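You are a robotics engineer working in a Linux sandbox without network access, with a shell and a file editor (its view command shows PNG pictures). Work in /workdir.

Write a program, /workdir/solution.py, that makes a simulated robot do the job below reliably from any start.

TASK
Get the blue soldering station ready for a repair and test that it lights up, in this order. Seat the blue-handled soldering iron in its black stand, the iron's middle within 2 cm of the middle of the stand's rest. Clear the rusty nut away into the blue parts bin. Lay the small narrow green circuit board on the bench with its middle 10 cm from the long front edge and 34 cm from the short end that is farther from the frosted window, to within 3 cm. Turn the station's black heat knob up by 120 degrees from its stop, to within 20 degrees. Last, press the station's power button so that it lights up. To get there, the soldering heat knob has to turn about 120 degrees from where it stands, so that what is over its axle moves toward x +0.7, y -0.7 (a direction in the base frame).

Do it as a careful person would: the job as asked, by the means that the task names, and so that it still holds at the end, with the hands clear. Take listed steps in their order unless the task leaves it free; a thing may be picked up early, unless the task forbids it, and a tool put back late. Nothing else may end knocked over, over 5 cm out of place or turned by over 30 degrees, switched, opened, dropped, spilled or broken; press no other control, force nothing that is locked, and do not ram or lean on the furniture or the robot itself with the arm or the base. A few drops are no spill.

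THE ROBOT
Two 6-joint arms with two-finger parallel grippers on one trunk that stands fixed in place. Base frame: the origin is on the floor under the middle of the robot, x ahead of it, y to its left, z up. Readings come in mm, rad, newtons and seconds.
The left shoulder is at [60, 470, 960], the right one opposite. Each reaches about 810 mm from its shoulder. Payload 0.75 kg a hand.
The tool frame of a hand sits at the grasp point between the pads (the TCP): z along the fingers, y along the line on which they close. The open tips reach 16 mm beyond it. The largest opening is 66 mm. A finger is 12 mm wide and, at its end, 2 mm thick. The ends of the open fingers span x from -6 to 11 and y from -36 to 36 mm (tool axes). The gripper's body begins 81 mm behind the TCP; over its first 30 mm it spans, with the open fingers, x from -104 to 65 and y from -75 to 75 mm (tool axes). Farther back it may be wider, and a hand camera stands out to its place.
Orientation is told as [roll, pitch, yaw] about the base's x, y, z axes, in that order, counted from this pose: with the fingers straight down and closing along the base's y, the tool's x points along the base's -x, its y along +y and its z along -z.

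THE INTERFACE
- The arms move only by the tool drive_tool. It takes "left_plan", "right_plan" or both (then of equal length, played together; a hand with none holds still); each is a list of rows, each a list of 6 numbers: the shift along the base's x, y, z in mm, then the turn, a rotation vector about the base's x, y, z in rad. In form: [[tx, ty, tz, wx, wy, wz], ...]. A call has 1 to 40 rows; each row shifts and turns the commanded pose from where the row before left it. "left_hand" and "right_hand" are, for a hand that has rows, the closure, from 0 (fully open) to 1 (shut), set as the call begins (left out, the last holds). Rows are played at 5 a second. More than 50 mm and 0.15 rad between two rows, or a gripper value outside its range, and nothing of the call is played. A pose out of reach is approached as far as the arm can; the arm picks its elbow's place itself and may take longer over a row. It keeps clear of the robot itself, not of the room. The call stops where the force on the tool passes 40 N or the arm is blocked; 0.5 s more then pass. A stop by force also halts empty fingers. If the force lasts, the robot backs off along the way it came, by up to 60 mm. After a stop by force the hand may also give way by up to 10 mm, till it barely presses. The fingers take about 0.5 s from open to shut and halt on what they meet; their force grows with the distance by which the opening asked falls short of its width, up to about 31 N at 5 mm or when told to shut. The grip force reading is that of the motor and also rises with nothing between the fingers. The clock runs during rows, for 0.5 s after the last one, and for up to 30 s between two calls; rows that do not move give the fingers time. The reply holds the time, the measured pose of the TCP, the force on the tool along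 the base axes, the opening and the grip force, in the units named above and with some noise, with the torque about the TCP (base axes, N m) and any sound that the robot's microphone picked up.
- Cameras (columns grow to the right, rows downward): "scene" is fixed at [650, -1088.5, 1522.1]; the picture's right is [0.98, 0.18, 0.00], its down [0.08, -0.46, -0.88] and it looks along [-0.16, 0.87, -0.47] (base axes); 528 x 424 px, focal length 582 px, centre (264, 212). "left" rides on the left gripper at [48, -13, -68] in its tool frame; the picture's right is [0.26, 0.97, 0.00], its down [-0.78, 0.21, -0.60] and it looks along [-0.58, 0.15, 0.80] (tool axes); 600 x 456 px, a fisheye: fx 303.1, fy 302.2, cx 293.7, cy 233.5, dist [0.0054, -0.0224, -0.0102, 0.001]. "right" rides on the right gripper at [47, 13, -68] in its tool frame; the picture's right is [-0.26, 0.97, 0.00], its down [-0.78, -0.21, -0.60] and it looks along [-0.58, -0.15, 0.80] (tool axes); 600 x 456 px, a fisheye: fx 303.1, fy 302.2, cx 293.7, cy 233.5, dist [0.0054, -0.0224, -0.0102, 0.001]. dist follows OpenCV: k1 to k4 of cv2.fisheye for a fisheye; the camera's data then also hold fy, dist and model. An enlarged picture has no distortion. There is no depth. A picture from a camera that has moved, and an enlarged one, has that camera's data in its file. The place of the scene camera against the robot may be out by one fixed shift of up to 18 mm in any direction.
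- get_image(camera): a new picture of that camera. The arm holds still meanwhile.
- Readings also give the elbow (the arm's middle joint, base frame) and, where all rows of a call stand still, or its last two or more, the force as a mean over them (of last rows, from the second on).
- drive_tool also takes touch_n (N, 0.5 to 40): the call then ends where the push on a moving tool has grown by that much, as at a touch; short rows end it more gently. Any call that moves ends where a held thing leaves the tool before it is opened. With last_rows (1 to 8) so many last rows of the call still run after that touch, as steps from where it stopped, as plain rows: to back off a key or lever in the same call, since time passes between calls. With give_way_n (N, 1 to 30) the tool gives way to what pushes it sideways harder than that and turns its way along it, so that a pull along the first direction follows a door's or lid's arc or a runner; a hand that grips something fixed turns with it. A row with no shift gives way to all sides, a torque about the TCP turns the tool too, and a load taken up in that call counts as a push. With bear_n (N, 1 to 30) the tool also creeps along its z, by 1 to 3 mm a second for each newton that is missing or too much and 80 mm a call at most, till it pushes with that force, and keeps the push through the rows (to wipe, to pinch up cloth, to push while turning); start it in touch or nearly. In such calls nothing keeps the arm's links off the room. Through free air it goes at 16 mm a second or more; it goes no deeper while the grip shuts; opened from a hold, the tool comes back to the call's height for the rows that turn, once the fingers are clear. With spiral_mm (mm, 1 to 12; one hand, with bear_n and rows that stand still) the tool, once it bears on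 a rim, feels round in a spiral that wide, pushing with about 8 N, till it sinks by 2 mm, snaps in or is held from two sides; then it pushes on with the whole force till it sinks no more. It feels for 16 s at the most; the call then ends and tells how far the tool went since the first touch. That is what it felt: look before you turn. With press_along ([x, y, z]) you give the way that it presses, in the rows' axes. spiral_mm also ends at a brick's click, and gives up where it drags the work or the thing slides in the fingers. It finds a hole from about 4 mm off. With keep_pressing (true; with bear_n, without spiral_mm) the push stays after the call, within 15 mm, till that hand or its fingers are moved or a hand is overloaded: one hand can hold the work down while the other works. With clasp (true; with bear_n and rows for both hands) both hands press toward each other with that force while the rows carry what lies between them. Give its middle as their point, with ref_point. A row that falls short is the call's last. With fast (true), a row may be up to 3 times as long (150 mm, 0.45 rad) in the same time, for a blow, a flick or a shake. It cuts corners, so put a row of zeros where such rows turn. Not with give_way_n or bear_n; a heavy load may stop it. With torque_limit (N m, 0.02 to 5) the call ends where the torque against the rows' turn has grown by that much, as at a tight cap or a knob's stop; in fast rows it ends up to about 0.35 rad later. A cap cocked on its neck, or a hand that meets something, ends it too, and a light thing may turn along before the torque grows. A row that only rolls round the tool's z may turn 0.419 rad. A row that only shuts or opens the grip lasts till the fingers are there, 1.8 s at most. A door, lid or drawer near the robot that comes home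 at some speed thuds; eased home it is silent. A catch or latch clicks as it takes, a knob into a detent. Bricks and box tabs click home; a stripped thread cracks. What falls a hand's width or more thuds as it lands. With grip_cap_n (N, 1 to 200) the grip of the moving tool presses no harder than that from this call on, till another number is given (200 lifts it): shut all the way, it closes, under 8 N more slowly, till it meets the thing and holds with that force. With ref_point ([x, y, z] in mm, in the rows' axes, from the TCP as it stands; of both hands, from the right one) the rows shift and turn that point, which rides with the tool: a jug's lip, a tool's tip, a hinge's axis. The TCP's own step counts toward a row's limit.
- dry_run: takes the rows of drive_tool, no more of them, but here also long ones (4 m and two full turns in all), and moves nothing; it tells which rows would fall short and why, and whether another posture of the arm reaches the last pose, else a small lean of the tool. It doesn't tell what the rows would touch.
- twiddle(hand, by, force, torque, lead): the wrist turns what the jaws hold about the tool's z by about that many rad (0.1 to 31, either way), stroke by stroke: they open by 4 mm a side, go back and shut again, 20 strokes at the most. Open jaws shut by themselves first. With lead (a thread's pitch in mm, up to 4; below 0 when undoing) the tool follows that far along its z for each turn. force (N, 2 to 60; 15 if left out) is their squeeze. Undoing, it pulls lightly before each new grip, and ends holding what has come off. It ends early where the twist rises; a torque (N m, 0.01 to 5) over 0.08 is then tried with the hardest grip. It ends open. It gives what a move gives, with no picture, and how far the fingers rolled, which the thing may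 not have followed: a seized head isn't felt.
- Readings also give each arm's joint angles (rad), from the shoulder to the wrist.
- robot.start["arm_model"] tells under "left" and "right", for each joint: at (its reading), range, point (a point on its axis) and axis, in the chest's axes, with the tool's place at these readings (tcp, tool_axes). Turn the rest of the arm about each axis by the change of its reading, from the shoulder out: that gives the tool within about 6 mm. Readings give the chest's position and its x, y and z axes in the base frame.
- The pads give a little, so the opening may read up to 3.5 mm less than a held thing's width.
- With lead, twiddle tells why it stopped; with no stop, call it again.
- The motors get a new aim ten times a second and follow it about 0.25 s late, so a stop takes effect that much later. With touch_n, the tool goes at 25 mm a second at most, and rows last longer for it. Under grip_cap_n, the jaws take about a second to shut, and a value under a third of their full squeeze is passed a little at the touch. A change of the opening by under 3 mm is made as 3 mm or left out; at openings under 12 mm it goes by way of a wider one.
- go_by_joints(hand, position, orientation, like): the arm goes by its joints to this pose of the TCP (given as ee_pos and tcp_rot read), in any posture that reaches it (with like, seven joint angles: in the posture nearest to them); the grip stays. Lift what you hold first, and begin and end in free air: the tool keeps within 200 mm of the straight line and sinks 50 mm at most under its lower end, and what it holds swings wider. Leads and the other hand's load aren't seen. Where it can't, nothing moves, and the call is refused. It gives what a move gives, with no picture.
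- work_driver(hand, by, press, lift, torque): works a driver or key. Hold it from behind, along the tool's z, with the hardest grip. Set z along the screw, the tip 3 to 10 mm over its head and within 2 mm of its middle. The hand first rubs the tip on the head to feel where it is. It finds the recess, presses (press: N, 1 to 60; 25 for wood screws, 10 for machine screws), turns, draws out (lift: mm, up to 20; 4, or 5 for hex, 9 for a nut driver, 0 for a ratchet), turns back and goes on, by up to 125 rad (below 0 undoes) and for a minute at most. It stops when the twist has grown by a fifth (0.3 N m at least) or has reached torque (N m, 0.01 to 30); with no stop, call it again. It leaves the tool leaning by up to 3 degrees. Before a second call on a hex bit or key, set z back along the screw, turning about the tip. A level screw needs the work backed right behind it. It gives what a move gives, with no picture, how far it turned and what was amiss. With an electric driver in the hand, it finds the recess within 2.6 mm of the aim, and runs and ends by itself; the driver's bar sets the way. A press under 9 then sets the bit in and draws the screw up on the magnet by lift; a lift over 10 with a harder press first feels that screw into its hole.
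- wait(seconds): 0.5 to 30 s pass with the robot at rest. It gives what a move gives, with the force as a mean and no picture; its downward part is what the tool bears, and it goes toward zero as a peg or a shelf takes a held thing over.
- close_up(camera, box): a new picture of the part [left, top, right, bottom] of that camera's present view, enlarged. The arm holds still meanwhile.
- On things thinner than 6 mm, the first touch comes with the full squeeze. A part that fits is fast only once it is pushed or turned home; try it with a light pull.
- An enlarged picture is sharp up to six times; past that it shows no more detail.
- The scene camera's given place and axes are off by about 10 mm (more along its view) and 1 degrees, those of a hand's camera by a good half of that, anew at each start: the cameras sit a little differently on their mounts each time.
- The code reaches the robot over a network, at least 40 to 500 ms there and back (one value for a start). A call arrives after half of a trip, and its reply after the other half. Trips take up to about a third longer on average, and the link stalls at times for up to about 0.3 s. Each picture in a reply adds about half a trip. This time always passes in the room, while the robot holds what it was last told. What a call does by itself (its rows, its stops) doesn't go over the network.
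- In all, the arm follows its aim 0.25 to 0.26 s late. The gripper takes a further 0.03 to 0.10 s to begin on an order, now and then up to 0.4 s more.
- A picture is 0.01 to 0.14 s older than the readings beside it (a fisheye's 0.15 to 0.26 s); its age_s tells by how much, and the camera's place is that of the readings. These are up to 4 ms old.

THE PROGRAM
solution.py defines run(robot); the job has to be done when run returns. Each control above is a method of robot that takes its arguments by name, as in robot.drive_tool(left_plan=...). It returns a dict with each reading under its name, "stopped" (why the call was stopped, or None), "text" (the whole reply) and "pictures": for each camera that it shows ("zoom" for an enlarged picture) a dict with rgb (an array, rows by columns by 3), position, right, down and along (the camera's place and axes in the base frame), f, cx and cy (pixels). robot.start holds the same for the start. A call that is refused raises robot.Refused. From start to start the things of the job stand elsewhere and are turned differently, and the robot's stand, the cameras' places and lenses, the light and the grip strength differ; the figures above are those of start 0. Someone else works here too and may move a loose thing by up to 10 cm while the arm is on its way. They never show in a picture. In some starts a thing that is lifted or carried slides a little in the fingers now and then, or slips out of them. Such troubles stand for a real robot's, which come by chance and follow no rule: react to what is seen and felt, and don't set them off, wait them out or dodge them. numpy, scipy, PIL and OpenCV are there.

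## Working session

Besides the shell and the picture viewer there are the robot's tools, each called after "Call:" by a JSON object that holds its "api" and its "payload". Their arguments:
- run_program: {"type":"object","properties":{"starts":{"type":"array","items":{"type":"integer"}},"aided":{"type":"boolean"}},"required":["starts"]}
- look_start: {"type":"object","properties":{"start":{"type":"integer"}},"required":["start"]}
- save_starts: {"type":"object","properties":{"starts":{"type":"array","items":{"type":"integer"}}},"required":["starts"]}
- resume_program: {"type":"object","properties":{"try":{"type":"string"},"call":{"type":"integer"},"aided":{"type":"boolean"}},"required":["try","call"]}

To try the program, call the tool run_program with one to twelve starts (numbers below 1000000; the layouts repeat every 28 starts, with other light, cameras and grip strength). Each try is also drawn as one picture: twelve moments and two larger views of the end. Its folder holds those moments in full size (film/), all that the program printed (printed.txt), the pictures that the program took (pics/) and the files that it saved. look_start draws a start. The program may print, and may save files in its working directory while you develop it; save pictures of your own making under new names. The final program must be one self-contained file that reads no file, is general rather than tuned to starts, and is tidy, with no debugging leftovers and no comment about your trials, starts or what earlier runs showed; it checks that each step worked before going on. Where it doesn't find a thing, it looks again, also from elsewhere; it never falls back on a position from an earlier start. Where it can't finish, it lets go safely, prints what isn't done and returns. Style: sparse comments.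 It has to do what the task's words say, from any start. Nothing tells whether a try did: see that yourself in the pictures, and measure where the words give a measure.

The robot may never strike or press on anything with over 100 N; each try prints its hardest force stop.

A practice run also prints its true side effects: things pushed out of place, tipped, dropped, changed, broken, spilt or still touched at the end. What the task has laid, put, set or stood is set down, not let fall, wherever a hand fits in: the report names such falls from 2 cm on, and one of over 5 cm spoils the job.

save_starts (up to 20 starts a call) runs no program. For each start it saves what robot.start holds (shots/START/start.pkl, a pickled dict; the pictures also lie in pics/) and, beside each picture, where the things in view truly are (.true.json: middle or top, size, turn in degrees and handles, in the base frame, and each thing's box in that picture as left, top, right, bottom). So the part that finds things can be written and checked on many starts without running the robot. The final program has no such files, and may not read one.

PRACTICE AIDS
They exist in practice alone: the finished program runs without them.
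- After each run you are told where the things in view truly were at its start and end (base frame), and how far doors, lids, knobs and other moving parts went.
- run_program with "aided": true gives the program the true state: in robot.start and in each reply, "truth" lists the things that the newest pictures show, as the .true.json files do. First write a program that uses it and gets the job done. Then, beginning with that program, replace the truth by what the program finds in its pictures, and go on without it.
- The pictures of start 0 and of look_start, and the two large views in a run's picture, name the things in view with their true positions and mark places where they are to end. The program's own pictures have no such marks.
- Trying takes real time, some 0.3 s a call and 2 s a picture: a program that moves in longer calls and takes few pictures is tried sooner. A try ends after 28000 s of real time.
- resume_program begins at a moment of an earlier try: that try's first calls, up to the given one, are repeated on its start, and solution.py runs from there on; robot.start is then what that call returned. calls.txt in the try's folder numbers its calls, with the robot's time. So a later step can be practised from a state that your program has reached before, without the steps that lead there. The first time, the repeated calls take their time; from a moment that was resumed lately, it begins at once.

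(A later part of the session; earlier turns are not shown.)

View /workdir/dev/m_scene0.png

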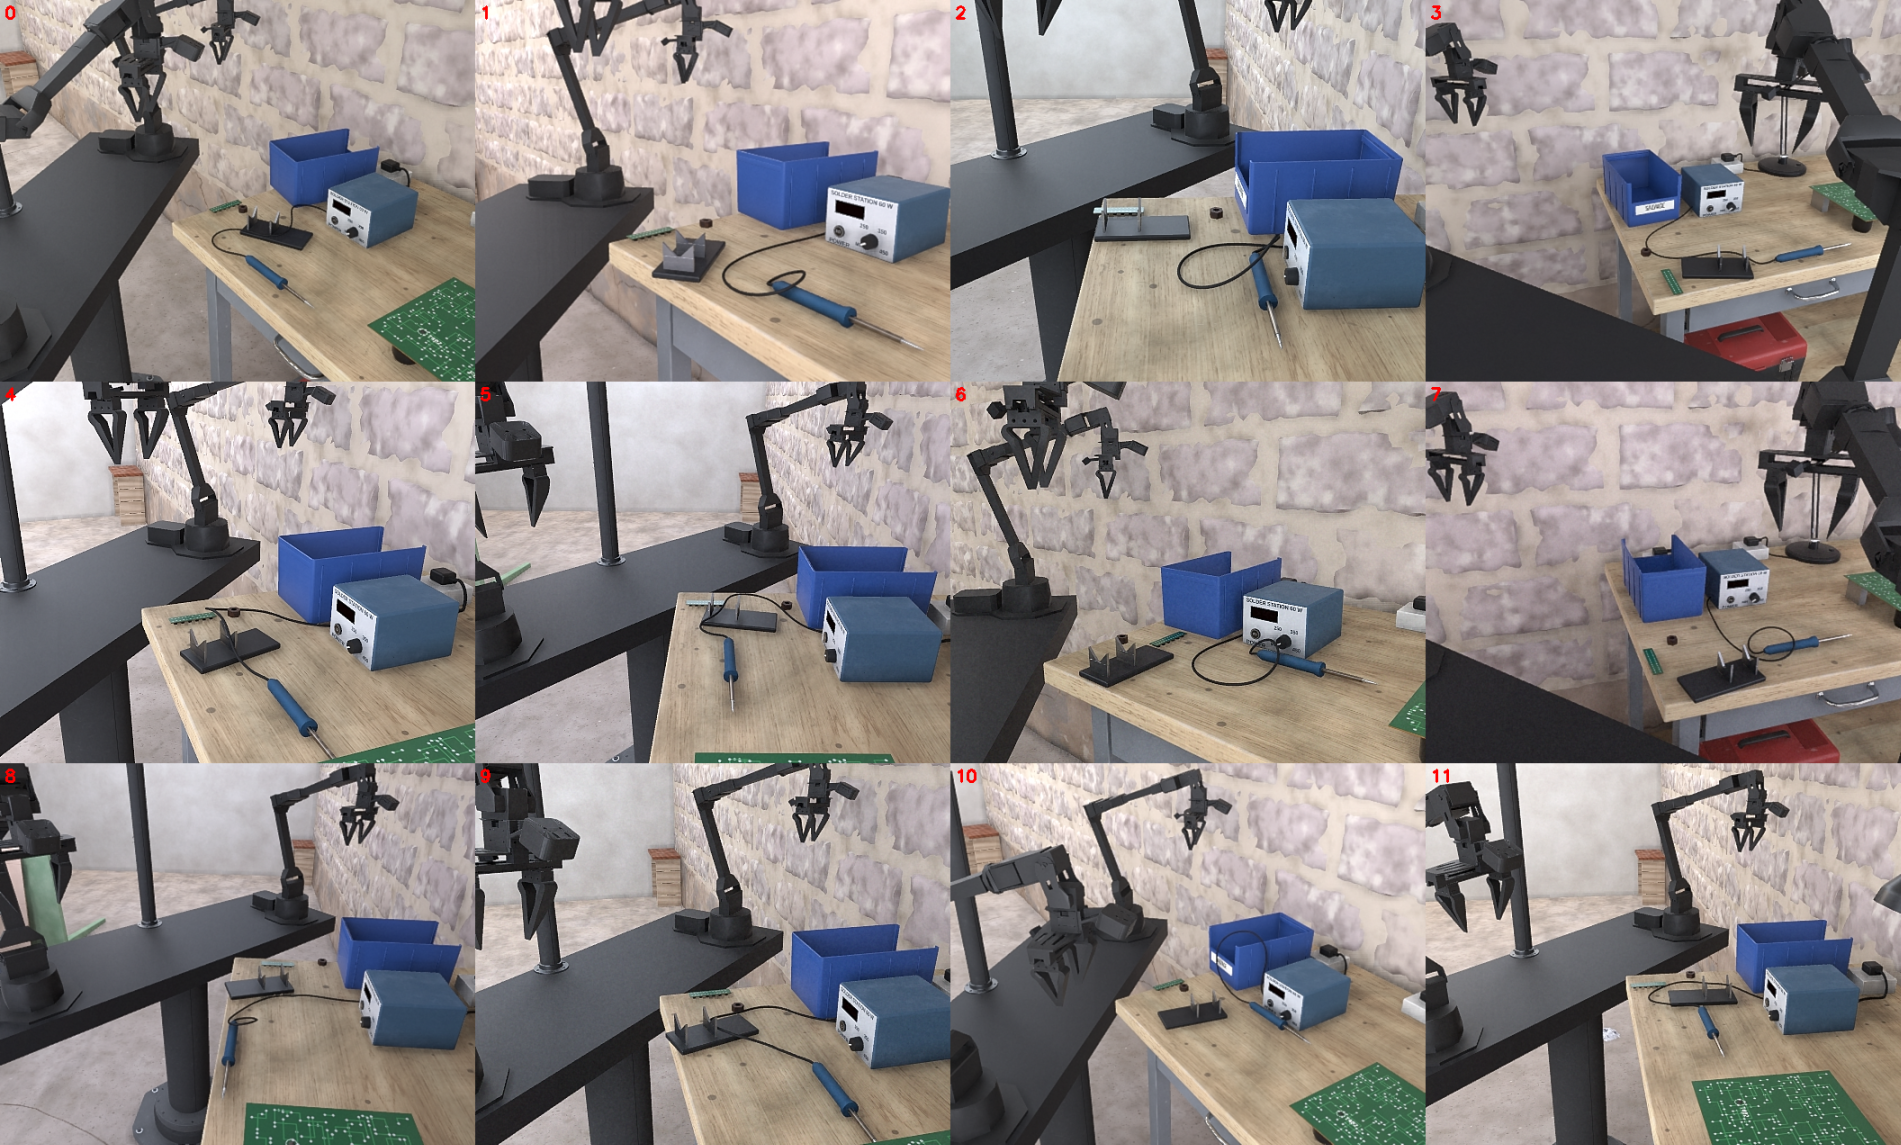

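View /workdir/dev/m_right0.png

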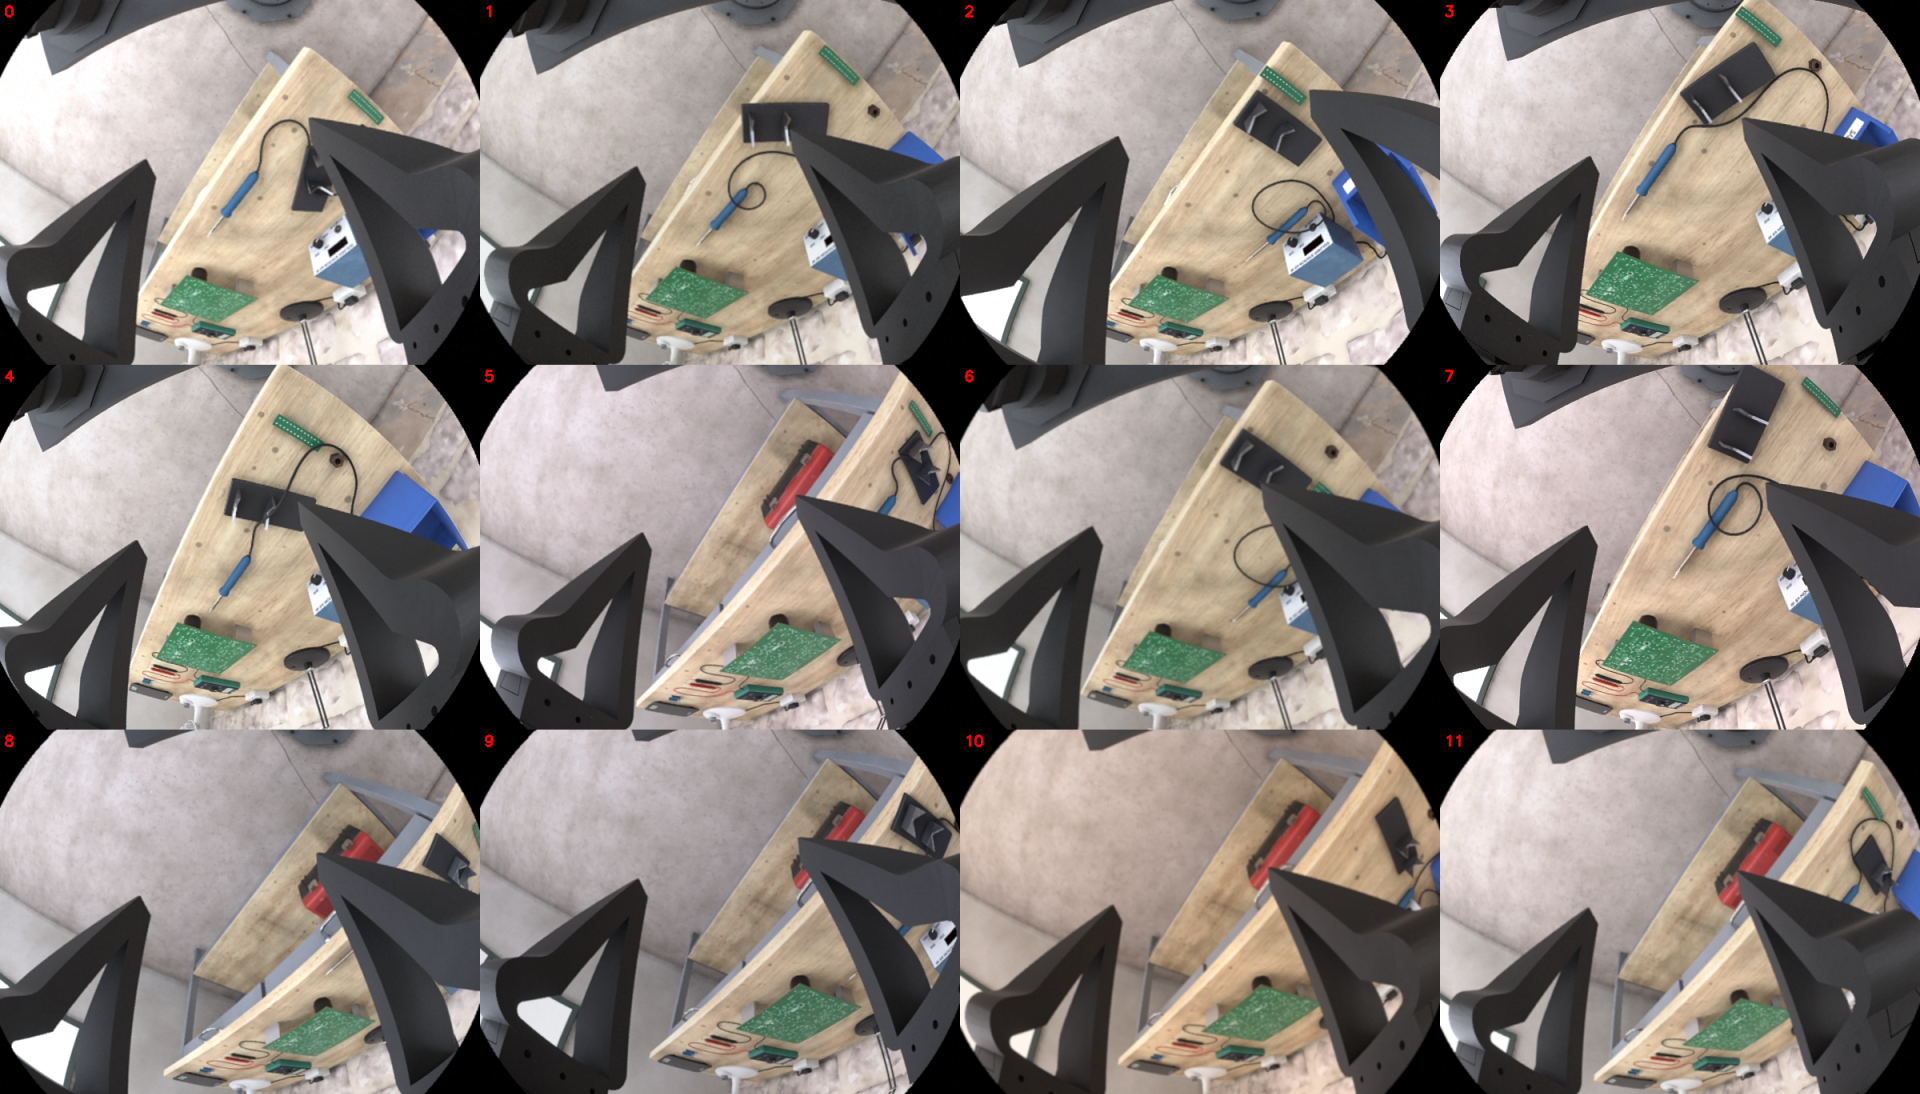

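View /workdir/dev/m_scene12.png

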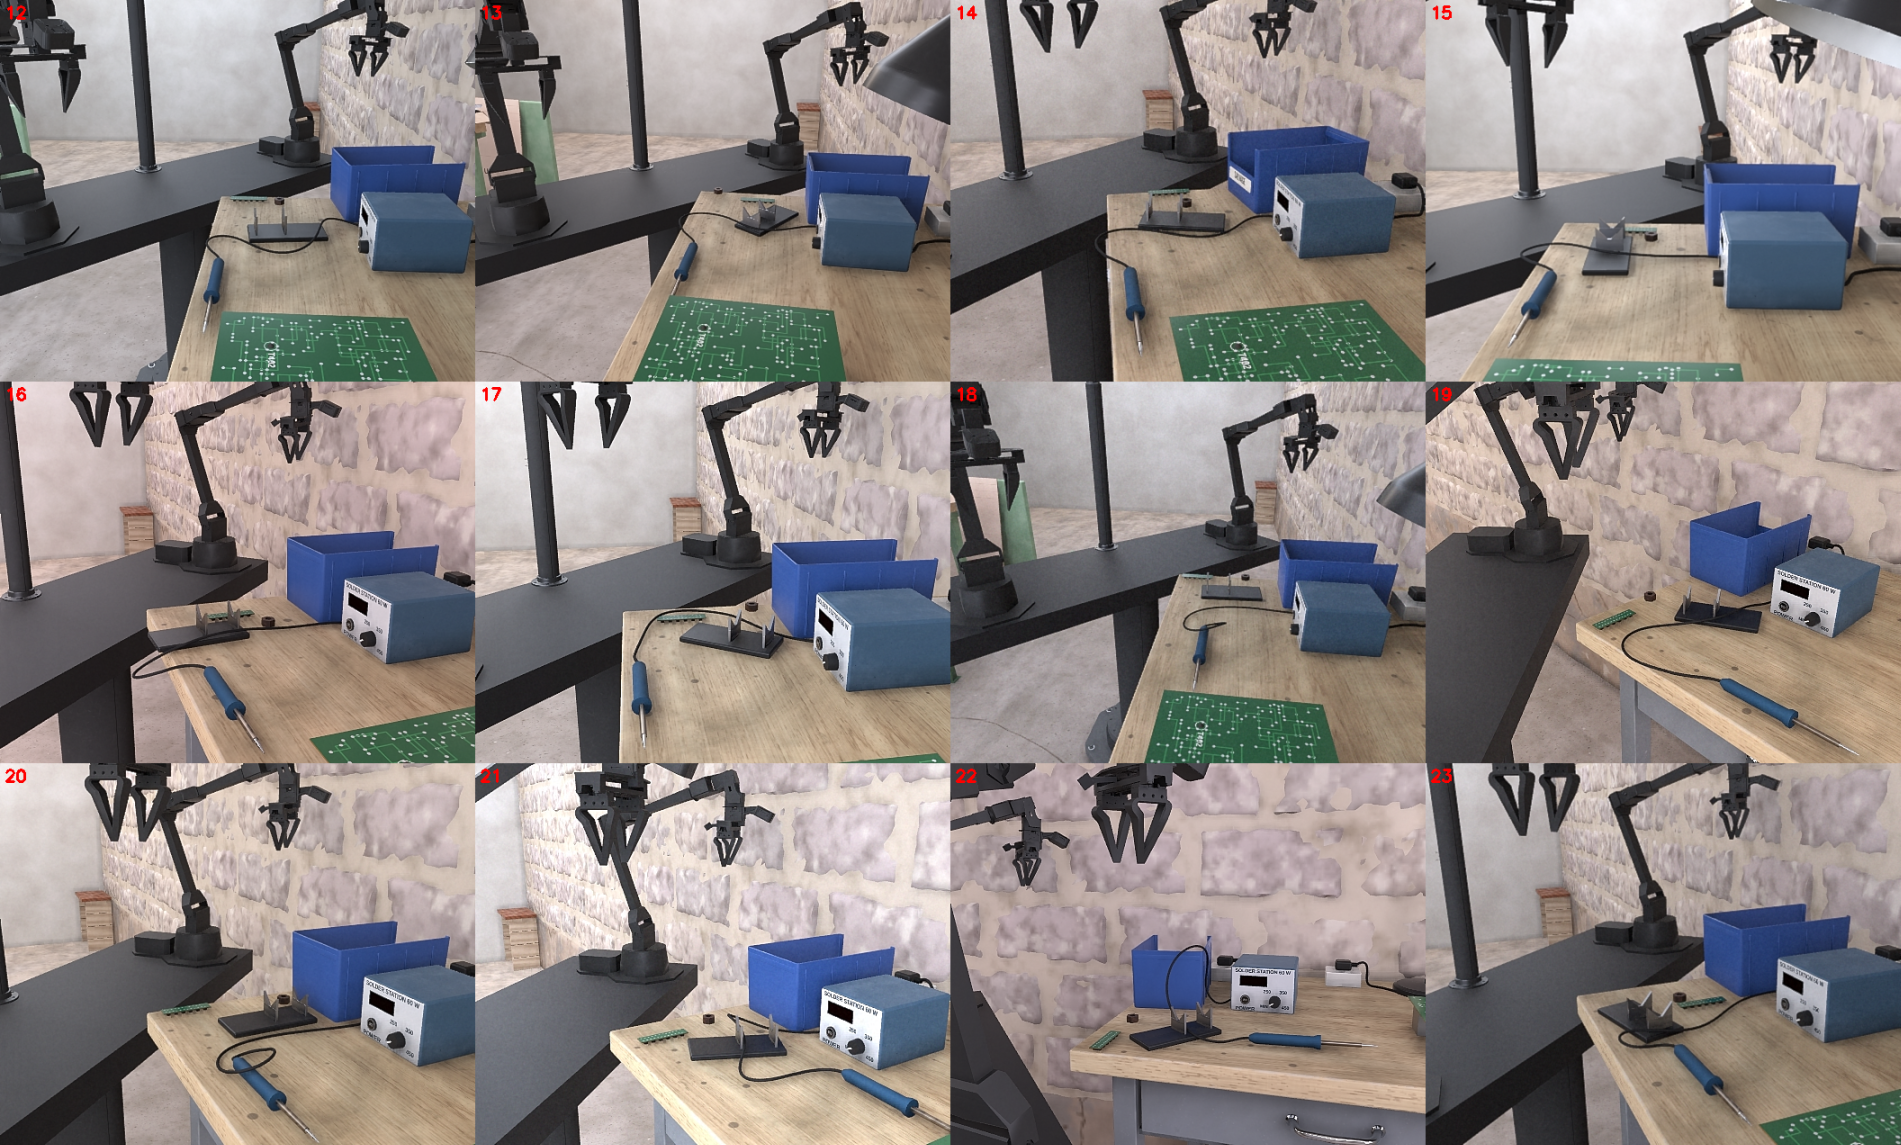

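View /workdir/dev/m_scene24.png

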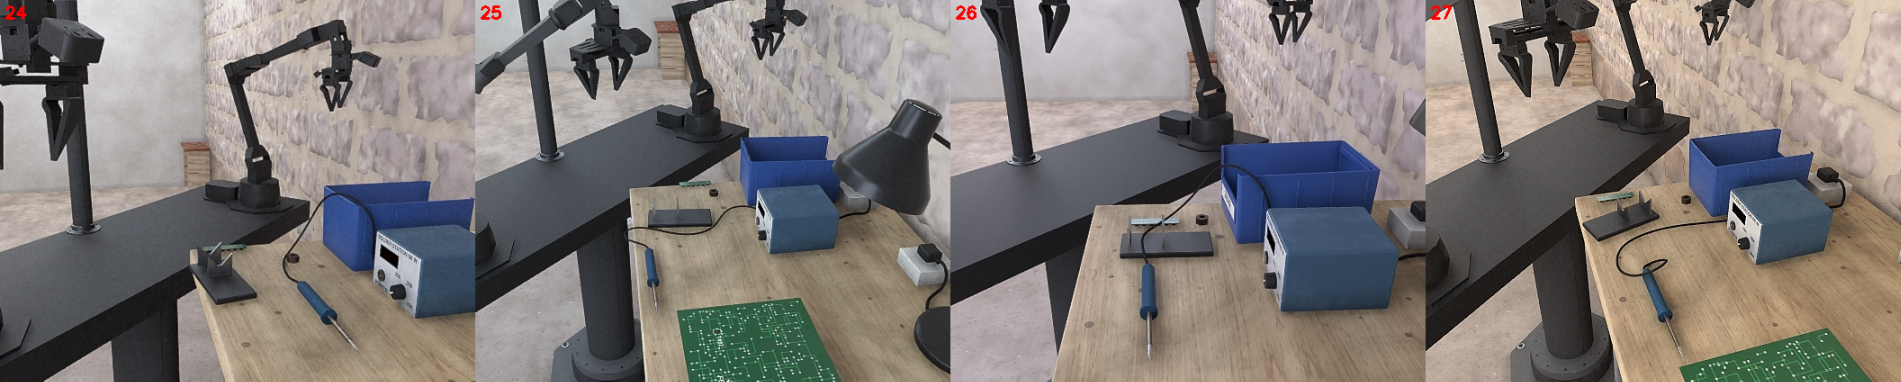

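```bash
cd /workdir; python3 - <<'E'
import pickle, numpy as np, json
np.set_printoptions(precision=2,suppress=True,linewidth=200)
for i in range(40):
    d=pickle.load(open(f'shots/{i}/start.pkl','rb'))
    p=d['pictures']['scene']; r=d['pictures']['right']
    from scipy.spatial.transform import Rotation as R
    print(i,p['position'],p['along'],p['f'],p['rgb'].shape,'|',d['right_ee_pos'],d['right_tcp_rot'],d['left_ee_pos'],r['f'],r['cx'],r['cy'],r['rgb'].shape, (r['position']-np.array(d['right_ee_pos'])), r['along'])
E
```

```text
0 [  650.  -1088.5  1522.1] [-0.16  0.87 -0.47] 582.5 (424, 528, 3) | [296.2, -194.3, 1212.2] [-0.007, 0.007, 0.002] [300.7, 470.1, 1157.6] 303.1 293.7 233.5 (456, 600, 3) [-47.2  12.9  68.4] [ 0.57 -0.16 -0.81]
1 [ 512.  -834.6 1200.3] [-0.1   0.97 -0.23] 560.2 (424, 528, 3) | [296.0, -195.1, 1212.4] [-0.007, 0.005, 0.0] [300.7, 469.5, 1158.1] 303.1 293.7 233.5 (456, 600, 3) [-46.9  12.8  68.5] [ 0.57 -0.16 -0.8 ]
2 [ 995.5 -620.8 1308.1] [-0.61  0.68 -0.39] 582.5 (424, 528, 3) | [288.8, -205.1, 1212.7] [-0.005, 0.003, 0.0] [300.5, 470.5, 1157.9] 303.1 293.7 233.5 (456, 600, 3) [-48.7  13.3  67.3] [ 0.58 -0.16 -0.8 ]
3 [-363.5 -408.7 1401.4] [ 0.82  0.41 -0.41] 443.7 (424, 528, 3) | [303.8, -288.0, 1213.1] [-0.007, 0.005, 0.0] [300.5, 470.5, 1158.0] 303.1 293.7 233.5 (456, 600, 3) [-47.3  13.2  68.1] [ 0.57 -0.16 -0.8 ]
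4 [ 774.9 -817.5 1321.1] [-0.4   0.84 -0.36] 582.5 (424, 528, 3) | [299.5, -189.9, 1211.7] [-0.007, 0.005, 0.0] [300.9, 470.2, 1158.0] 303.1 293.7 233.5 (456, 600, 3) [-47.2  13.2  68.4] [ 0.57 -0.16 -0.8 ]
5 [ 924.3 -693.6 1324.1] [-0.65  0.65 -0.39] 481.0 (424, 528, 3) | [300.2, -470.4, 1158.2] [-0.002, 0.007, 0.002] [300.5, 470.0, 1158.2] 303.1 293.7 233.5 (456, 600, 3) [-47.2  12.5  68.5] [ 0.57 -0.15 -0.81]
6 [ 405.  -864.3 1223.2] [ 0.07  0.98 -0.21] 531.3 (424, 528, 3) | [274.0, -225.3, 1212.7] [-0.007, 0.005, 0.002] [300.6, 470.2, 1158.0] 303.1 293.7 233.5 (456, 600, 3) [-47.2  13.2  68.2] [ 0.57 -0.16 -0.8 ]
7 [-333.8 -396.4 1407.3] [ 0.8   0.44 -0.41] 478.6 (424, 528, 3) | [309.2, -282.3, 1212.6] [-0.005, 0.007, 0.002] [300.2, 470.1, 1158.6] 303.1 293.7 233.5 (456, 600, 3) [-47.1  12.7  68.4] [ 0.57 -0.16 -0.81]
8 [1021.1 -636.9 1374. ] [-0.67  0.58 -0.45] 433.2 (424, 528, 3) | [300.3, -470.4, 1158.3] [-0.002, 0.007, -0.004] [300.0, 470.2, 1158.3] 303.1 293.7 233.5 (456, 600, 3) [-47.   13.1  68.6] [ 0.57 -0.16 -0.81]
9 [ 835.6 -849.2 1347.9] [-0.51  0.78 -0.36] 582.5 (424, 528, 3) | [300.4, -470.1, 1158.1] [0.002, 0.008, 0.002] [300.4, 470.2, 1158.0] 303.1 293.7 233.5 (456, 600, 3) [-47.1  12.5  68.6] [ 0.57 -0.15 -0.81]
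10 [  637.2 -1120.6  1559.2] [-0.19  0.88 -0.44] 582.5 (424, 528, 3) | [300.5, -470.1, 1158.6] [0.002, 0.005, 0.002] [300.2, 469.5, 1158.5] 303.1 293.7 233.5 (456, 600, 3) [-47.4  12.5  68.5] [ 0.57 -0.15 -0.81]
11 [1062.5 -981.1 1431.2] [-0.57  0.75 -0.35] 582.5 (424, 528, 3) | [300.3, -470.1, 1158.0] [-0.002, 0.007, 0.002] [300.5, 470.2, 1157.8] 303.1 293.7 233.5 (456, 600, 3) [-47.   12.7  68.6] [ 0.57 -0.15 -0.81]
12 [1099.5 -718.3 1289.1] [-0.71  0.61 -0.35] 499.4 (424, 528, 3) | [300.2, -470.1, 1158.6] [-0.002, 0.006, -0.003] [300.7, 470.3, 1158.0] 303.1 293.7 233.5 (456, 600, 3) [-47.2  12.9  68.1] [ 0.57 -0.16 -0.81]
13 [1101.4 -618.  1299.6] [-0.76  0.55 -0.35] 459.5 (424, 528, 3) | [300.4, -470.5, 1158.6] [0.0, 0.007, 0.002] [300.6, 469.9, 1157.7] 303.1 293.7 233.5 (456, 600, 3) [-47.2  12.6  68.1] [ 0.57 -0.15 -0.81]
14 [ 927.7 -803.5 1263.1] [-0.55  0.77 -0.33] 566.6 (424, 528, 3) | [277.7, -221.1, 1212.6] [-0.007, 0.005, 0.0] [300.5, 469.7, 1157.8] 303.1 293.7 233.5 (456, 600, 3) [-47.   13.1  68.6] [ 0.57 -0.16 -0.8 ]
15 [1066.5 -673.5 1235.4] [-0.71  0.65 -0.27] 582.5 (424, 528, 3) | [263.3, -236.3, 1212.6] [-0.005, 0.007, 0.002] [300.2, 470.5, 1158.3] 303.1 293.7 233.5 (456, 600, 3) [-46.6  12.9  68.4] [ 0.57 -0.16 -0.81]
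16 [ 777.1 -830.5 1224.2] [-0.42  0.86 -0.28] 573.5 (424, 528, 3) | [280.5, -216.7, 1212.8] [-0.005, 0.006, 0.002] [300.2, 469.7, 1158.4] 303.1 293.7 233.5 (456, 600, 3) [-47.2  12.7  68.1] [ 0.57 -0.16 -0.8 ]
17 [ 910.8 -790.  1236.1] [-0.57  0.77 -0.28] 582.5 (424, 528, 3) | [303.7, -288.4, 1212.8] [-0.005, 0.007, 0.0] [300.8, 470.2, 1158.0] 303.1 293.7 233.5 (456, 600, 3) [-46.9  12.9  68.3] [ 0.57 -0.16 -0.81]
18 [1063.6 -599.6 1332.1] [-0.72  0.56 -0.41] 418.1 (424, 528, 3) | [300.6, -470.3, 1158.6] [-0.002, 0.007, 0.002] [300.6, 469.6, 1158.2] 303.1 293.7 233.5 (456, 600, 3) [-47.2  12.5  68.5] [ 0.57 -0.15 -0.81]
19 [ 419.9 -820.7 1329.6] [-0.02  0.91 -0.42] 540.6 (424, 528, 3) | [299.4, -190.3, 1212.0] [-0.007, 0.005, 0.0] [300.8, 469.6, 1157.6] 303.1 293.7 233.5 (456, 600, 3) [-47.3  13.2  68.4] [ 0.57 -0.16 -0.8 ]
20 [ 657.  -813.1 1221. ] [-0.34  0.9  -0.27] 573.3 (424, 528, 3) | [285.7, -209.4, 1213.0] [-0.005, 0.005, 0.001] [300.4, 469.6, 1158.0] 303.1 293.7 233.5 (456, 600, 3) [-47.2  12.9  68.5] [ 0.57 -0.16 -0.81]
21 [ 618.  -894.  1258.2] [-0.24  0.94 -0.25] 582.5 (424, 528, 3) | [300.2, -188.7, 1211.4] [-0.007, 0.005, 0.001] [300.3, 470.3, 1158.2] 303.1 293.7 233.5 (456, 600, 3) [-47.   12.7  68.3] [ 0.57 -0.16 -0.8 ]
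22 [  21.  -891.6 1207. ] [ 0.49  0.86 -0.17] 533.1 (424, 528, 3) | [275.7, -315.3, 1213.2] [-0.007, 0.005, -0.002] [300.3, 470.0, 1158.2] 303.1 293.7 233.5 (456, 600, 3) [-47.   13.3  68.4] [ 0.57 -0.16 -0.81]
23 [ 732.1 -872.3 1231.7] [-0.4   0.87 -0.28] 582.5 (424, 528, 3) | [285.1, -306.6, 1213.0] [-0.007, 0.006, -0.002] [300.1, 469.5, 1158.0] 303.1 293.7 233.5 (456, 600, 3) [-46.9  13.2  68.3] [ 0.57 -0.16 -0.8 ]
24 [ 795.8 -794.2 1241.2] [-0.54  0.8  -0.27] 527.1 (424, 528, 3) | [300.5, -470.0, 1158.2] [0.002, 0.007, 0.0] [300.4, 469.9, 1158.2] 303.1 293.7 233.5 (456, 600, 3) [-47.   12.8  68.5] [ 0.57 -0.15 -0.81]
25 [1079.6 -958.5 1563.6] [-0.52  0.71 -0.47] 582.5 (424, 528, 3) | [290.1, -204.0, 1213.0] [-0.007, 0.004, 0.002] [300.4, 469.9, 1158.7] 303.1 293.7 233.5 (456, 600, 3) [-47.3  13.3  68.4] [ 0.57 -0.16 -0.8 ]
26 [ 977.1 -657.2 1333.7] [-0.6   0.68 -0.42] 566.7 (424, 528, 3) | [271.9, -228.1, 1212.8] [-0.007, 0.005, 0.0] [300.3, 470.3, 1158.3] 303.1 293.7 233.5 (456, 600, 3) [-47.1  13.1  68.3] [ 0.57 -0.16 -0.8 ]
27 [ 809.6 -838.2 1417.9] [-0.41  0.76 -0.5 ] 487.6 (424, 528, 3) | [296.6, -295.4, 1212.9] [-0.005, 0.005, 0.0] [300.6, 469.9, 1158.1] 303.1 293.7 233.5 (456, 600, 3) [-47.   13.4  68.5] [ 0.57 -0.16 -0.8 ]
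28 [ 760.4 -782.8 1406. ] [-0.44  0.76 -0.49] 512.3 (424, 528, 3) | [300.3, -470.0, 1158.4] [0.0, 0.005, -0.002] [300.7, 470.2, 1157.8] 303.1 293.7 233.5 (456, 600, 3) [-46.9  12.5  68.5] [ 0.57 -0.16 -0.81]
29 [ 623.1 -761.3 1416. ] [-0.25  0.8  -0.55] 501.1 (424, 528, 3) | [295.8, -195.7, 1212.5] [-0.007, 0.005, 0.0] [300.7, 469.6, 1158.1] 303.1 293.7 233.5 (456, 600, 3) [-47.1  13.   68.2] [ 0.57 -0.16 -0.8 ]
30 [ 885.3 -726.9 1206.8] [-0.52  0.82 -0.23] 582.5 (424, 528, 3) | [293.3, -199.8, 1213.0] [-0.007, 0.005, 0.002] [300.4, 470.5, 1157.9] 303.1 293.7 233.5 (456, 600, 3) [-47.1  13.1  67.9] [ 0.57 -0.16 -0.8 ]
31 [1063.6 -653.  1216.7] [-0.72  0.65 -0.24] 582.5 (424, 528, 3) | [272.0, -227.1, 1212.5] [-0.007, 0.005, 0.002] [299.9, 470.5, 1158.1] 303.1 293.7 233.5 (456, 600, 3) [-46.9  12.8  68.5] [ 0.57 -0.16 -0.8 ]
32 [ 350.4 -886.6 1270.7] [ 0.11  0.95 -0.3 ] 506.0 (424, 528, 3) | [289.4, -204.6, 1213.0] [-0.007, 0.005, 0.002] [300.7, 470.2, 1158.2] 303.1 293.7 233.5 (456, 600, 3) [-47.   12.9  68.3] [ 0.57 -0.16 -0.8 ]
33 [1107.3 -907.1 1444.3] [-0.56  0.74 -0.37] 582.5 (424, 528, 3) | [278.2, -219.8, 1212.7] [-0.007, 0.005, 0.002] [300.4, 470.2, 1158.1] 303.1 293.7 233.5 (456, 600, 3) [-47.1  12.6  68.5] [ 0.57 -0.16 -0.8 ]
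34 [ 279.2 -931.7 1330.2] [ 0.18  0.94 -0.3 ] 578.0 (424, 528, 3) | [300.7, -470.2, 1158.3] [0.0, 0.005, 0.002] [300.6, 470.3, 1157.9] 303.1 293.7 233.5 (456, 600, 3) [-47.6  12.3  68.4] [ 0.57 -0.15 -0.81]
35 [ 865.7 -733.9 1215.9] [-0.54  0.8  -0.25] 582.5 (424, 528, 3) | [270.0, -229.3, 1212.4] [-0.007, 0.005, 0.001] [299.8, 469.9, 1158.3] 303.1 293.7 233.5 (456, 600, 3) [-47.2  13.   68.3] [ 0.57 -0.16 -0.8 ]
36 [1005.9 -622.2 1428.9] [-0.65  0.56 -0.51] 433.4 (424, 528, 3) | [300.1, -470.6, 1158.3] [-0.001, 0.007, -0.003] [300.0, 470.2, 1158.3] 303.1 293.7 233.5 (456, 600, 3) [-46.8  13.2  68.4] [ 0.57 -0.16 -0.81]
37 [  891.3 -1298.6  1516.1] [-0.46  0.82 -0.35] 582.5 (424, 528, 3) | [209.7, -695.6, 1200.9] [0.023, 0.017, 0.0] [300.5, 470.2, 1158.3] 303.1 293.7 233.5 (456, 600, 3) [-46.4  10.9  69.2] [ 0.56 -0.14 -0.82]
38 [ 929.9 -602.5 1239.5] [-0.62  0.73 -0.29] 582.5 (424, 528, 3) | [284.1, -212.0, 1212.6] [-0.006, 0.005, 0.0] [300.1, 469.7, 1158.7] 303.1 293.7 233.5 (456, 600, 3) [-46.9  13.1  68.5] [ 0.57 -0.16 -0.8 ]
39 [ 915.9 -709.8 1197.7] [-0.66  0.72 -0.21] 449.5 (424, 528, 3) | [300.3, -470.2, 1158.1] [-0.002, 0.007, 0.003] [300.5, 470.1, 1157.9] 303.1 293.7 233.5 (456, 600, 3) [-47.   13.2  68.4] [ 0.57 -0.15 -0.81]
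```

```bash
cd /workdir; cat > dev/base.py <<'E'
import numpy as np, cv2, pickle, time
from scipy.spatial.transform import Rotation as Rot
np.set_printoptions(precision=2,suppress=True,linewidth=200)
D0=np.diag([-1.,1,-1])
def rot_of(rpy): return Rot.from_euler('xyz',rpy).as_matrix()@D0
def rpy_of(R): return Rot.from_matrix(R@D0).as_euler('xyz')
def rv(v): return Rot.from_rotvec(v).as_matrix()
def hand_rot(yaw,tilt=0.):
    "yaw: heading of the camera's view; tilt>0: fingers point forward"
    return rv([0,0,np.radians(yaw)])@rv([0,-np.radians(tilt),0])@D0
class Rig:
    def __init__(s,robot):
        s.r=robot; s.last=robot.start; s.log=[('start',{},robot.start)]
    def call(s,name,**k):
        t=time.time()
        o=getattr(s.r,name)(**k); s.log.append((name,k,o))
        if 'right_ee_pos' in o: s.last=o
        return o
    def pose(s,h): return np.array(s.last[h+'_ee_pos']),rot_of(s.last[h+'_tcp_rot'])
    def move(s,h,p,R,step=40,rstep=0.12,**k):
        p0,R0=s.pose(h)
        d=np.array(p,float)-p0; w=Rot.from_matrix(R@R0.T).as_rotvec()
        n=int(max(1,np.ceil(np.linalg.norm(d)/step),np.ceil(np.linalg.norm(w)/rstep)))
        rows=[list(map(float,np.r_[d,w]/n))]*n
        o=s.call('drive_tool',**{h+'_plan':rows},**k)
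        p1,R1=s.pose(h)
        print('move',h,np.array(p,float),'err',p1-p,np.degrees(Rot.from_matrix(R1@R.T).as_rotvec()),'F',o[h+'_force'],'t',o['t'],o['stopped'],list(o.get('pictures',{})))
        return o
    def save(s): pickle.dump(s.log,open('log.pkl','wb'))
E
cat > dev/ex1.py <<'E'
def run(robot):
    g=Rig(robot)
    T={t['name']:t for t in robot.start['truth']} if isinstance(robot.start['truth'],list) else robot.start['truth']
    print(type(robot.start['truth']),T)
    o=g.move('right',[380,-150,1180],hand_rot(45,-20)); print(o['text'])
    o=g.call('get_image',camera='right'); print(o['text'], o.keys())
    g.move('right',[380,-150,1180],hand_rot(45,-20))
    g.move('right',[380,-150,1180],hand_rot(45,-20))
    g.call('get_image',camera='right')
    g.move('right',[440,-210,1180],hand_rot(45,-20))
    g.call('get_image',camera='right')
    g.move('right',[440,-210,1180],hand_rot(45,-20),right_hand=1.0)
    g.call('get_image',camera='right')
    g.move('right',[480,-130,1030],hand_rot(45,-20),right_hand=0.0)
    g.call('get_image',camera='right')
    o=g.call('close_up',camera='right',box=[200,100,400,300]); print(o['text'],{k:v for k,v in o['pictures']['zoom'].items() if k!='rgb'})
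    g.move('right',[560,-290,1000],hand_rot(45,-20))
    g.call('get_image',camera='right')
    g.move('right',[640,-140,1000],hand_rot(45,20))
    g.call('get_image',camera='right')
    o=g.call('close_up',camera='right',box=[200,100,400,300])
    g.move('right',[410,-30,1050],hand_rot(45,0))
    g.move('right',[410,-30,960],hand_rot(45,0))
    g.call('get_image',camera='right')
    g.save()
E
cat dev/base.py dev/ex1.py > solution.py
```

```text
(no output)
```

Call:
{"api": "run_program", "payload": {"starts": [0], "aided": true}}

```text
start 0: the program ran to its end; ended at 14 s after 20 calls; force stops 1, the hardest at 40 N; side effects: none; picture: runs/004_start0/film.png
truly, at the start (base frame, mm): soldering iron middle [568.0, -285.0, 911.0], turned -44.0 degrees; iron stand top [514.0, -97.0, 931.0], turned -107.0 degrees; rusty nut middle [449.0, -9.0, 906.0], turned 21.0 degrees; salvage bin middle [628.0, 146.0, 962.0], turned 123.0 degrees; green circuit board middle [405.0, -1.0, 903.0], turned 45.0 degrees; soldering heat knob middle [706.0, -109.0, 926.0], turned to 0.0 degrees (shut 0.0, open 240.0); soldering station power button middle [668.0, -62.0, 926.0], slid to -0.0 (shut 0.0, open 2.0); soldering iron lead middle [527.0, -86.0, 910.0]; soldering iron stand middle [542.0, -105.0, 924.0], turned -107.0 degrees
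truly, at the end (base frame, mm): soldering iron middle [568.0, -285.0, 911.0], turned -44.0 degrees; iron stand top [514.0, -97.0, 931.0], turned -107.0 degrees; rusty nut middle [449.0, -9.0, 906.0], turned 21.0 degrees; salvage bin middle [628.0, 146.0, 962.0], turned 123.0 degrees; green circuit board middle [405.0, -1.0, 903.0], turned 45.0 degrees; soldering heat knob middle [706.0, -109.0, 926.0], turned to 0.0 degrees (shut 0.0, open 240.0); soldering station power button middle [668.0, -62.0, 926.0], slid to -0.0 (shut 0.0, open 2.0); soldering iron lead middle [527.0, -86.0, 910.0]; soldering iron stand middle [542.0, -105.0, 924.0], turned -107.0 degrees; soldering station middle [746.0, -32.0, 947.0], turned -45.0 degrees; left test bench drawer middle [731.0, -246.0, 778.0], slid to 0.0 (shut 0.0, open 415.0); soldering station cord middle [822.0, 119.0, 916.0]
truly, parts that move: soldering heat knob turns from 0 (shut) to 240 (open) degrees: 0 at the start, 0 to 0 on the way, 0 at the end; soldering station power button slides from 0 (shut) to 2 (open) mm: -0 at the start, -0 to -0 on the way, -0 at the end; left test bench drawer slides from 0 (shut) to 415 (open) mm: 0 at the start, 0 to 0 on the way, 0 at the end
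r [-80.8 -43.2  30.5] [  7.28 -17.8  -41.94] F [-14.4, -14.1, -20.3] t 0.8 None []
t: 0.8
left_ee_pos: [300.6, 470.2, 1157.6]
left_tcp_rot: [-0.002, 0.009, -0.002]
left_force: [-0.3, 0.5, -2.0]
left_torque: [-0.07, -0.28, -0.03]
left_finger_gap: 65.9
left_finger_force: 0.0
left_joint angles: [-0.002, -0.335, 0.0, 1.585, 0.002, 1.901, -0.003]
left_elbow: [18.1, 469.9, 1263.0]
right_ee_pos: [299.2, -193.2, 1210.5]
right_tcp_rot: [-0.009, 0.021, 0.045]
right_force: [-14.4, -14.1, -20.3]
right_torque: [0.2, -0.27, -0.09]
right_finger_gap: 65.9
right_finger_force: 0.0
right_joint angles: [0.853, 0.22, 0.0, 0.747, 0.012, 2.197, 0.813]
right_elbow: [141.1, -377.0, 1240.0]
right hand out of reach, approached as far as the arm can: row 1 (row 1: joint 5 at its end (1 is at the shoulder); short by 7.0 mm and 0.052 rad)
right joints allow a turn about the tool's z of: [2.094, -3.84]
chest position: [-0.0, 0.1, 960.1]
chest axes: [[1.0, 0.0, 0.0], [0.0, 1.0, 0.0], [0.0, 0.0, 1.0]]
taken dict_keys(['stopped', 'text', 'taken', 'truth', 'pictures'])
move right [ 380. -150. 1180.] err [-79.2 -42.8  29.6] [  7.47 -17.37 -40.55] F [-12.8, -11.7, -16.4] t 1.9 None []
move right [ 380. -150. 1180.] err [-77.  -42.2  27.1] [  7.74 -16.97 -39.52] F [-10.2, -10.1, -13.3] t 2.9 None []
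move right [ 440. -210. 1180.] err [-134.4   17.4   24.7] [  7.47 -16.31 -38.56] F [-14.5, -14.6, -20.0] t 4.0 None []
move right [ 440. -210. 1180.] err [-131.    16.5   23. ] [  7.45 -16.1  -37.35] F [-14.3, -13.9, -18.6] t 5.4 None []
move right [ 480. -130. 1030.] err [-131.   -48.4  130.7] [  5.79 -12.18 -28.66] F [-17.2, -15.3, -17.2] t 6.7 None []
2.69 times; it has an f, cx and cy of its own {'position': array([ 307.6, -175.6, 1233.5]), 'right': array([-0.02,  1.  , -0.05]), 'down': array([0.86, 0.05, 0.51]), 'along': array([ 0.51, -0.03, -0.86]), 'f': 814.4, 'cx': 279.2, 'cy': 406.6, 'age_s': 0.178}
move right [ 560. -290. 1000.] err [-83.1  47.8  58.9] [  3.24  -5.58 -11.69] F [19.9, 11.4, 10.2] t 9.3 stopped in row 6 (right hand): the force on the tool passed its limit at 40 N (the readings are from after the stop); the commanded pose is now the measured one []
move right [ 640. -140. 1000.] err [-130.9  -82.2   55. ] [-16.53  18.41  -9.83] F [-13.7, -8.0, -11.8] t 10.8 None []
move right [ 410.  -30. 1050.] err [  48.5 -114.1   -0.4] [-3.27  3.77 -5.52] F [-9.1, -7.6, -3.6] t 12.5 None []
move right [410. -30. 960.] err [0.8 3.6 4.9] [ 0.53 -0.45  0.09] F [3.0, 4.0, 5.2] t 14.1 None []
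```

```bash
cd /workdir; ls runs/004_start0 runs/004_start0/*/; cat runs/004_start0/calls.txt | cut -c1-200; python3 - <<'E'
import pickle
L=pickle.load(open('runs/004_start0/log.pkl','rb'))
for n,k,o in L:
    if n=='drive_tool':
        print(len(k['right_plan']),[round(x,2) for x in k['right_plan'][0]],o['right_joint angles'],[l for l in o['text'].split('\n') if 'reach' in l or 'stop' in l])
print(L[-2][2].keys())
E
```

```text
runs/004_start0:
calls.txt
film
film.png
log.pkl
pics
printed.txt
solution.py

runs/004_start0/film/:
00_0s.png
01_0s.png
02_5s.png
03_5s.png
04_5s.png
05_5s.png
06_11s.png
07_11s.png
08_11s.png
09_11s.png
10_14s.png
11_14s.png

runs/004_start0/pics/:
000_left.json
000_left.png
000_right.json
000_right.png
000_scene.json
000_scene.png
002_right.json
002_right.png
005_right.json
005_right.png
007_right.json
007_right.png
010_right.json
010_right.png
012_right.json
012_right.png
013_zoom.json
013_zoom.png
015_right.json
015_right.png
018_right.json
018_right.png
019_zoom.json
019_zoom.png
022_right.json
022_right.png
1 0.8 s drive_tool
2 1.0 s get_image
3 1.9 s drive_tool
4 2.9 s drive_tool
5 3.0 s get_image
6 4.0 s drive_tool
7 4.2 s get_image
8 5.4 s drive_tool
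9 5.5 s get_image
10 6.7 s drive_tool
11 6.8 s get_image
12 7.1 s close_up
13 9.3 s drive_tool
14 9.4 s get_image
15 10.8 s drive_tool
16 10.9 s get_image
17 11.2 s close_up
18 12.5 s drive_tool
19 14.1 s drive_tool
20 14.2 s get_image
8 [10.48, 5.54, -4.03, -0.02, 0.04, 0.1] [0.853, 0.22, 0.0, 0.747, 0.012, 2.197, 0.813] ['right hand out of reach, approached as far as the arm can: row 1 (row 1: joint 5 at its end (1 is at the shoulder); short by 7.0 mm and 0.052 rad)']
7 [11.54, 6.17, -4.36, -0.02, 0.04, 0.1] [0.848, 0.223, 0.0, 0.745, 0.017, 2.197, 0.789] ['right hand out of reach, approached as far as the arm can: row 1 (row 1: joint 5 at its end (1 is at the shoulder); short by 10.0 mm and 0.087 rad)']
7 [11.31, 6.11, -4.23, -0.02, 0.04, 0.1] [0.841, 0.227, 0.0, 0.75, 0.023, 2.189, 0.764] ['right hand out of reach, approached as far as the arm can: row 1 (row 1: joint 5 at its end (1 is at the shoulder); short by 11.0 mm and 0.087 rad)']
7 [19.57, -2.54, -3.87, -0.02, 0.04, 0.1] [0.833, 0.234, 0.0, 0.749, 0.03, 2.194, 0.744] ['right hand out of reach, approached as far as the arm can: row 1 (row 1: joint 5 at its end (1 is at the shoulder); short by 16.0 mm and 0.087 rad)']
7 [19.2, -2.49, -3.53, -0.02, 0.04, 0.1] [0.826, 0.243, 0.0, 0.744, 0.03, 2.196, 0.714] ['right hand out of reach, approached as far as the arm can: row 1 (row 1: joint 5 at its end (1 is at the shoulder); short by 15.0 mm and 0.087 rad)']
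7 [24.43, 9.07, -24.71, -0.02, 0.04, 0.09] [0.771, 0.396, 0.0, 0.668, 0.045, 2.19, 0.517] ['right hand out of reach, approached as far as the arm can: row 2 (row 2: joint 5 at its end (1 is at the shoulder); short by 12.0 mm and 0.035 rad)']
8 [26.38, -13.95, -20.09, -0.01, 0.03, 0.06] [0.513, 0.707, 0.0, 0.511, -0.038, 2.161, -0.084] ['right hand out of reach, approached as far as the arm can: row 5 (row 5: joint 5 at its end (1 is at the shoulder); short by 11.0 mm and 0.017 rad)', 'stops so far: 1, the hardest at 40 N', 'stopped in row 6 (right hand): the force on the tool passed its limit at 40 N (the readings are from after the stop); the commanded pose is now the measured one']
6 [27.18, 17.03, -9.82, 0.06, -0.07, 0.03] [0.513, 0.824, 0.0, 0.286, -0.026, 2.114, -0.113] ['right hand out of reach, approached as far as the arm can: row 2 (row 2: joint 5 at its end (1 is at the shoulder); short by 31.0 mm and 0.087 rad)', 'stops so far: 1, the hardest at 40 N']
6 [-16.52, 32.03, -0.83, 0.01, -0.01, 0.03] [0.684, 0.838, 0.0, 0.276, 0.002, 2.115, -0.003] ['right hand out of reach, approached as far as the arm can: row 3 (row 3: the arm is stretched; short by 10.0 mm and 0.017 rad)', 'stops so far: 1, the hardest at 40 N']
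4 [-12.12, 28.52, -22.4, 0.01, -0.02, 0.02] [0.902, 0.88, 0.0, 0.492, 0.0, 1.758, 0.113] ['stops so far: 1, the hardest at 40 N']
dict_keys(['stopped', 'text', 't', 'left_ee_pos', 'left_tcp_rot', 'left_force', 'left_torque', 'left_finger_gap', 'left_finger_force', 'left_joint angles', 'left_elbow', 'right_ee_pos', 'right_tcp_rot', 'right_force', 'right_torque', 'right_finger_gap', 'right_finger_force', 'right_joint angles', 'right_elbow', "right joints allow a turn about the tool's z of", 'chest position', 'chest axes', 'stops so far', 'truth', 'pictures'])
```

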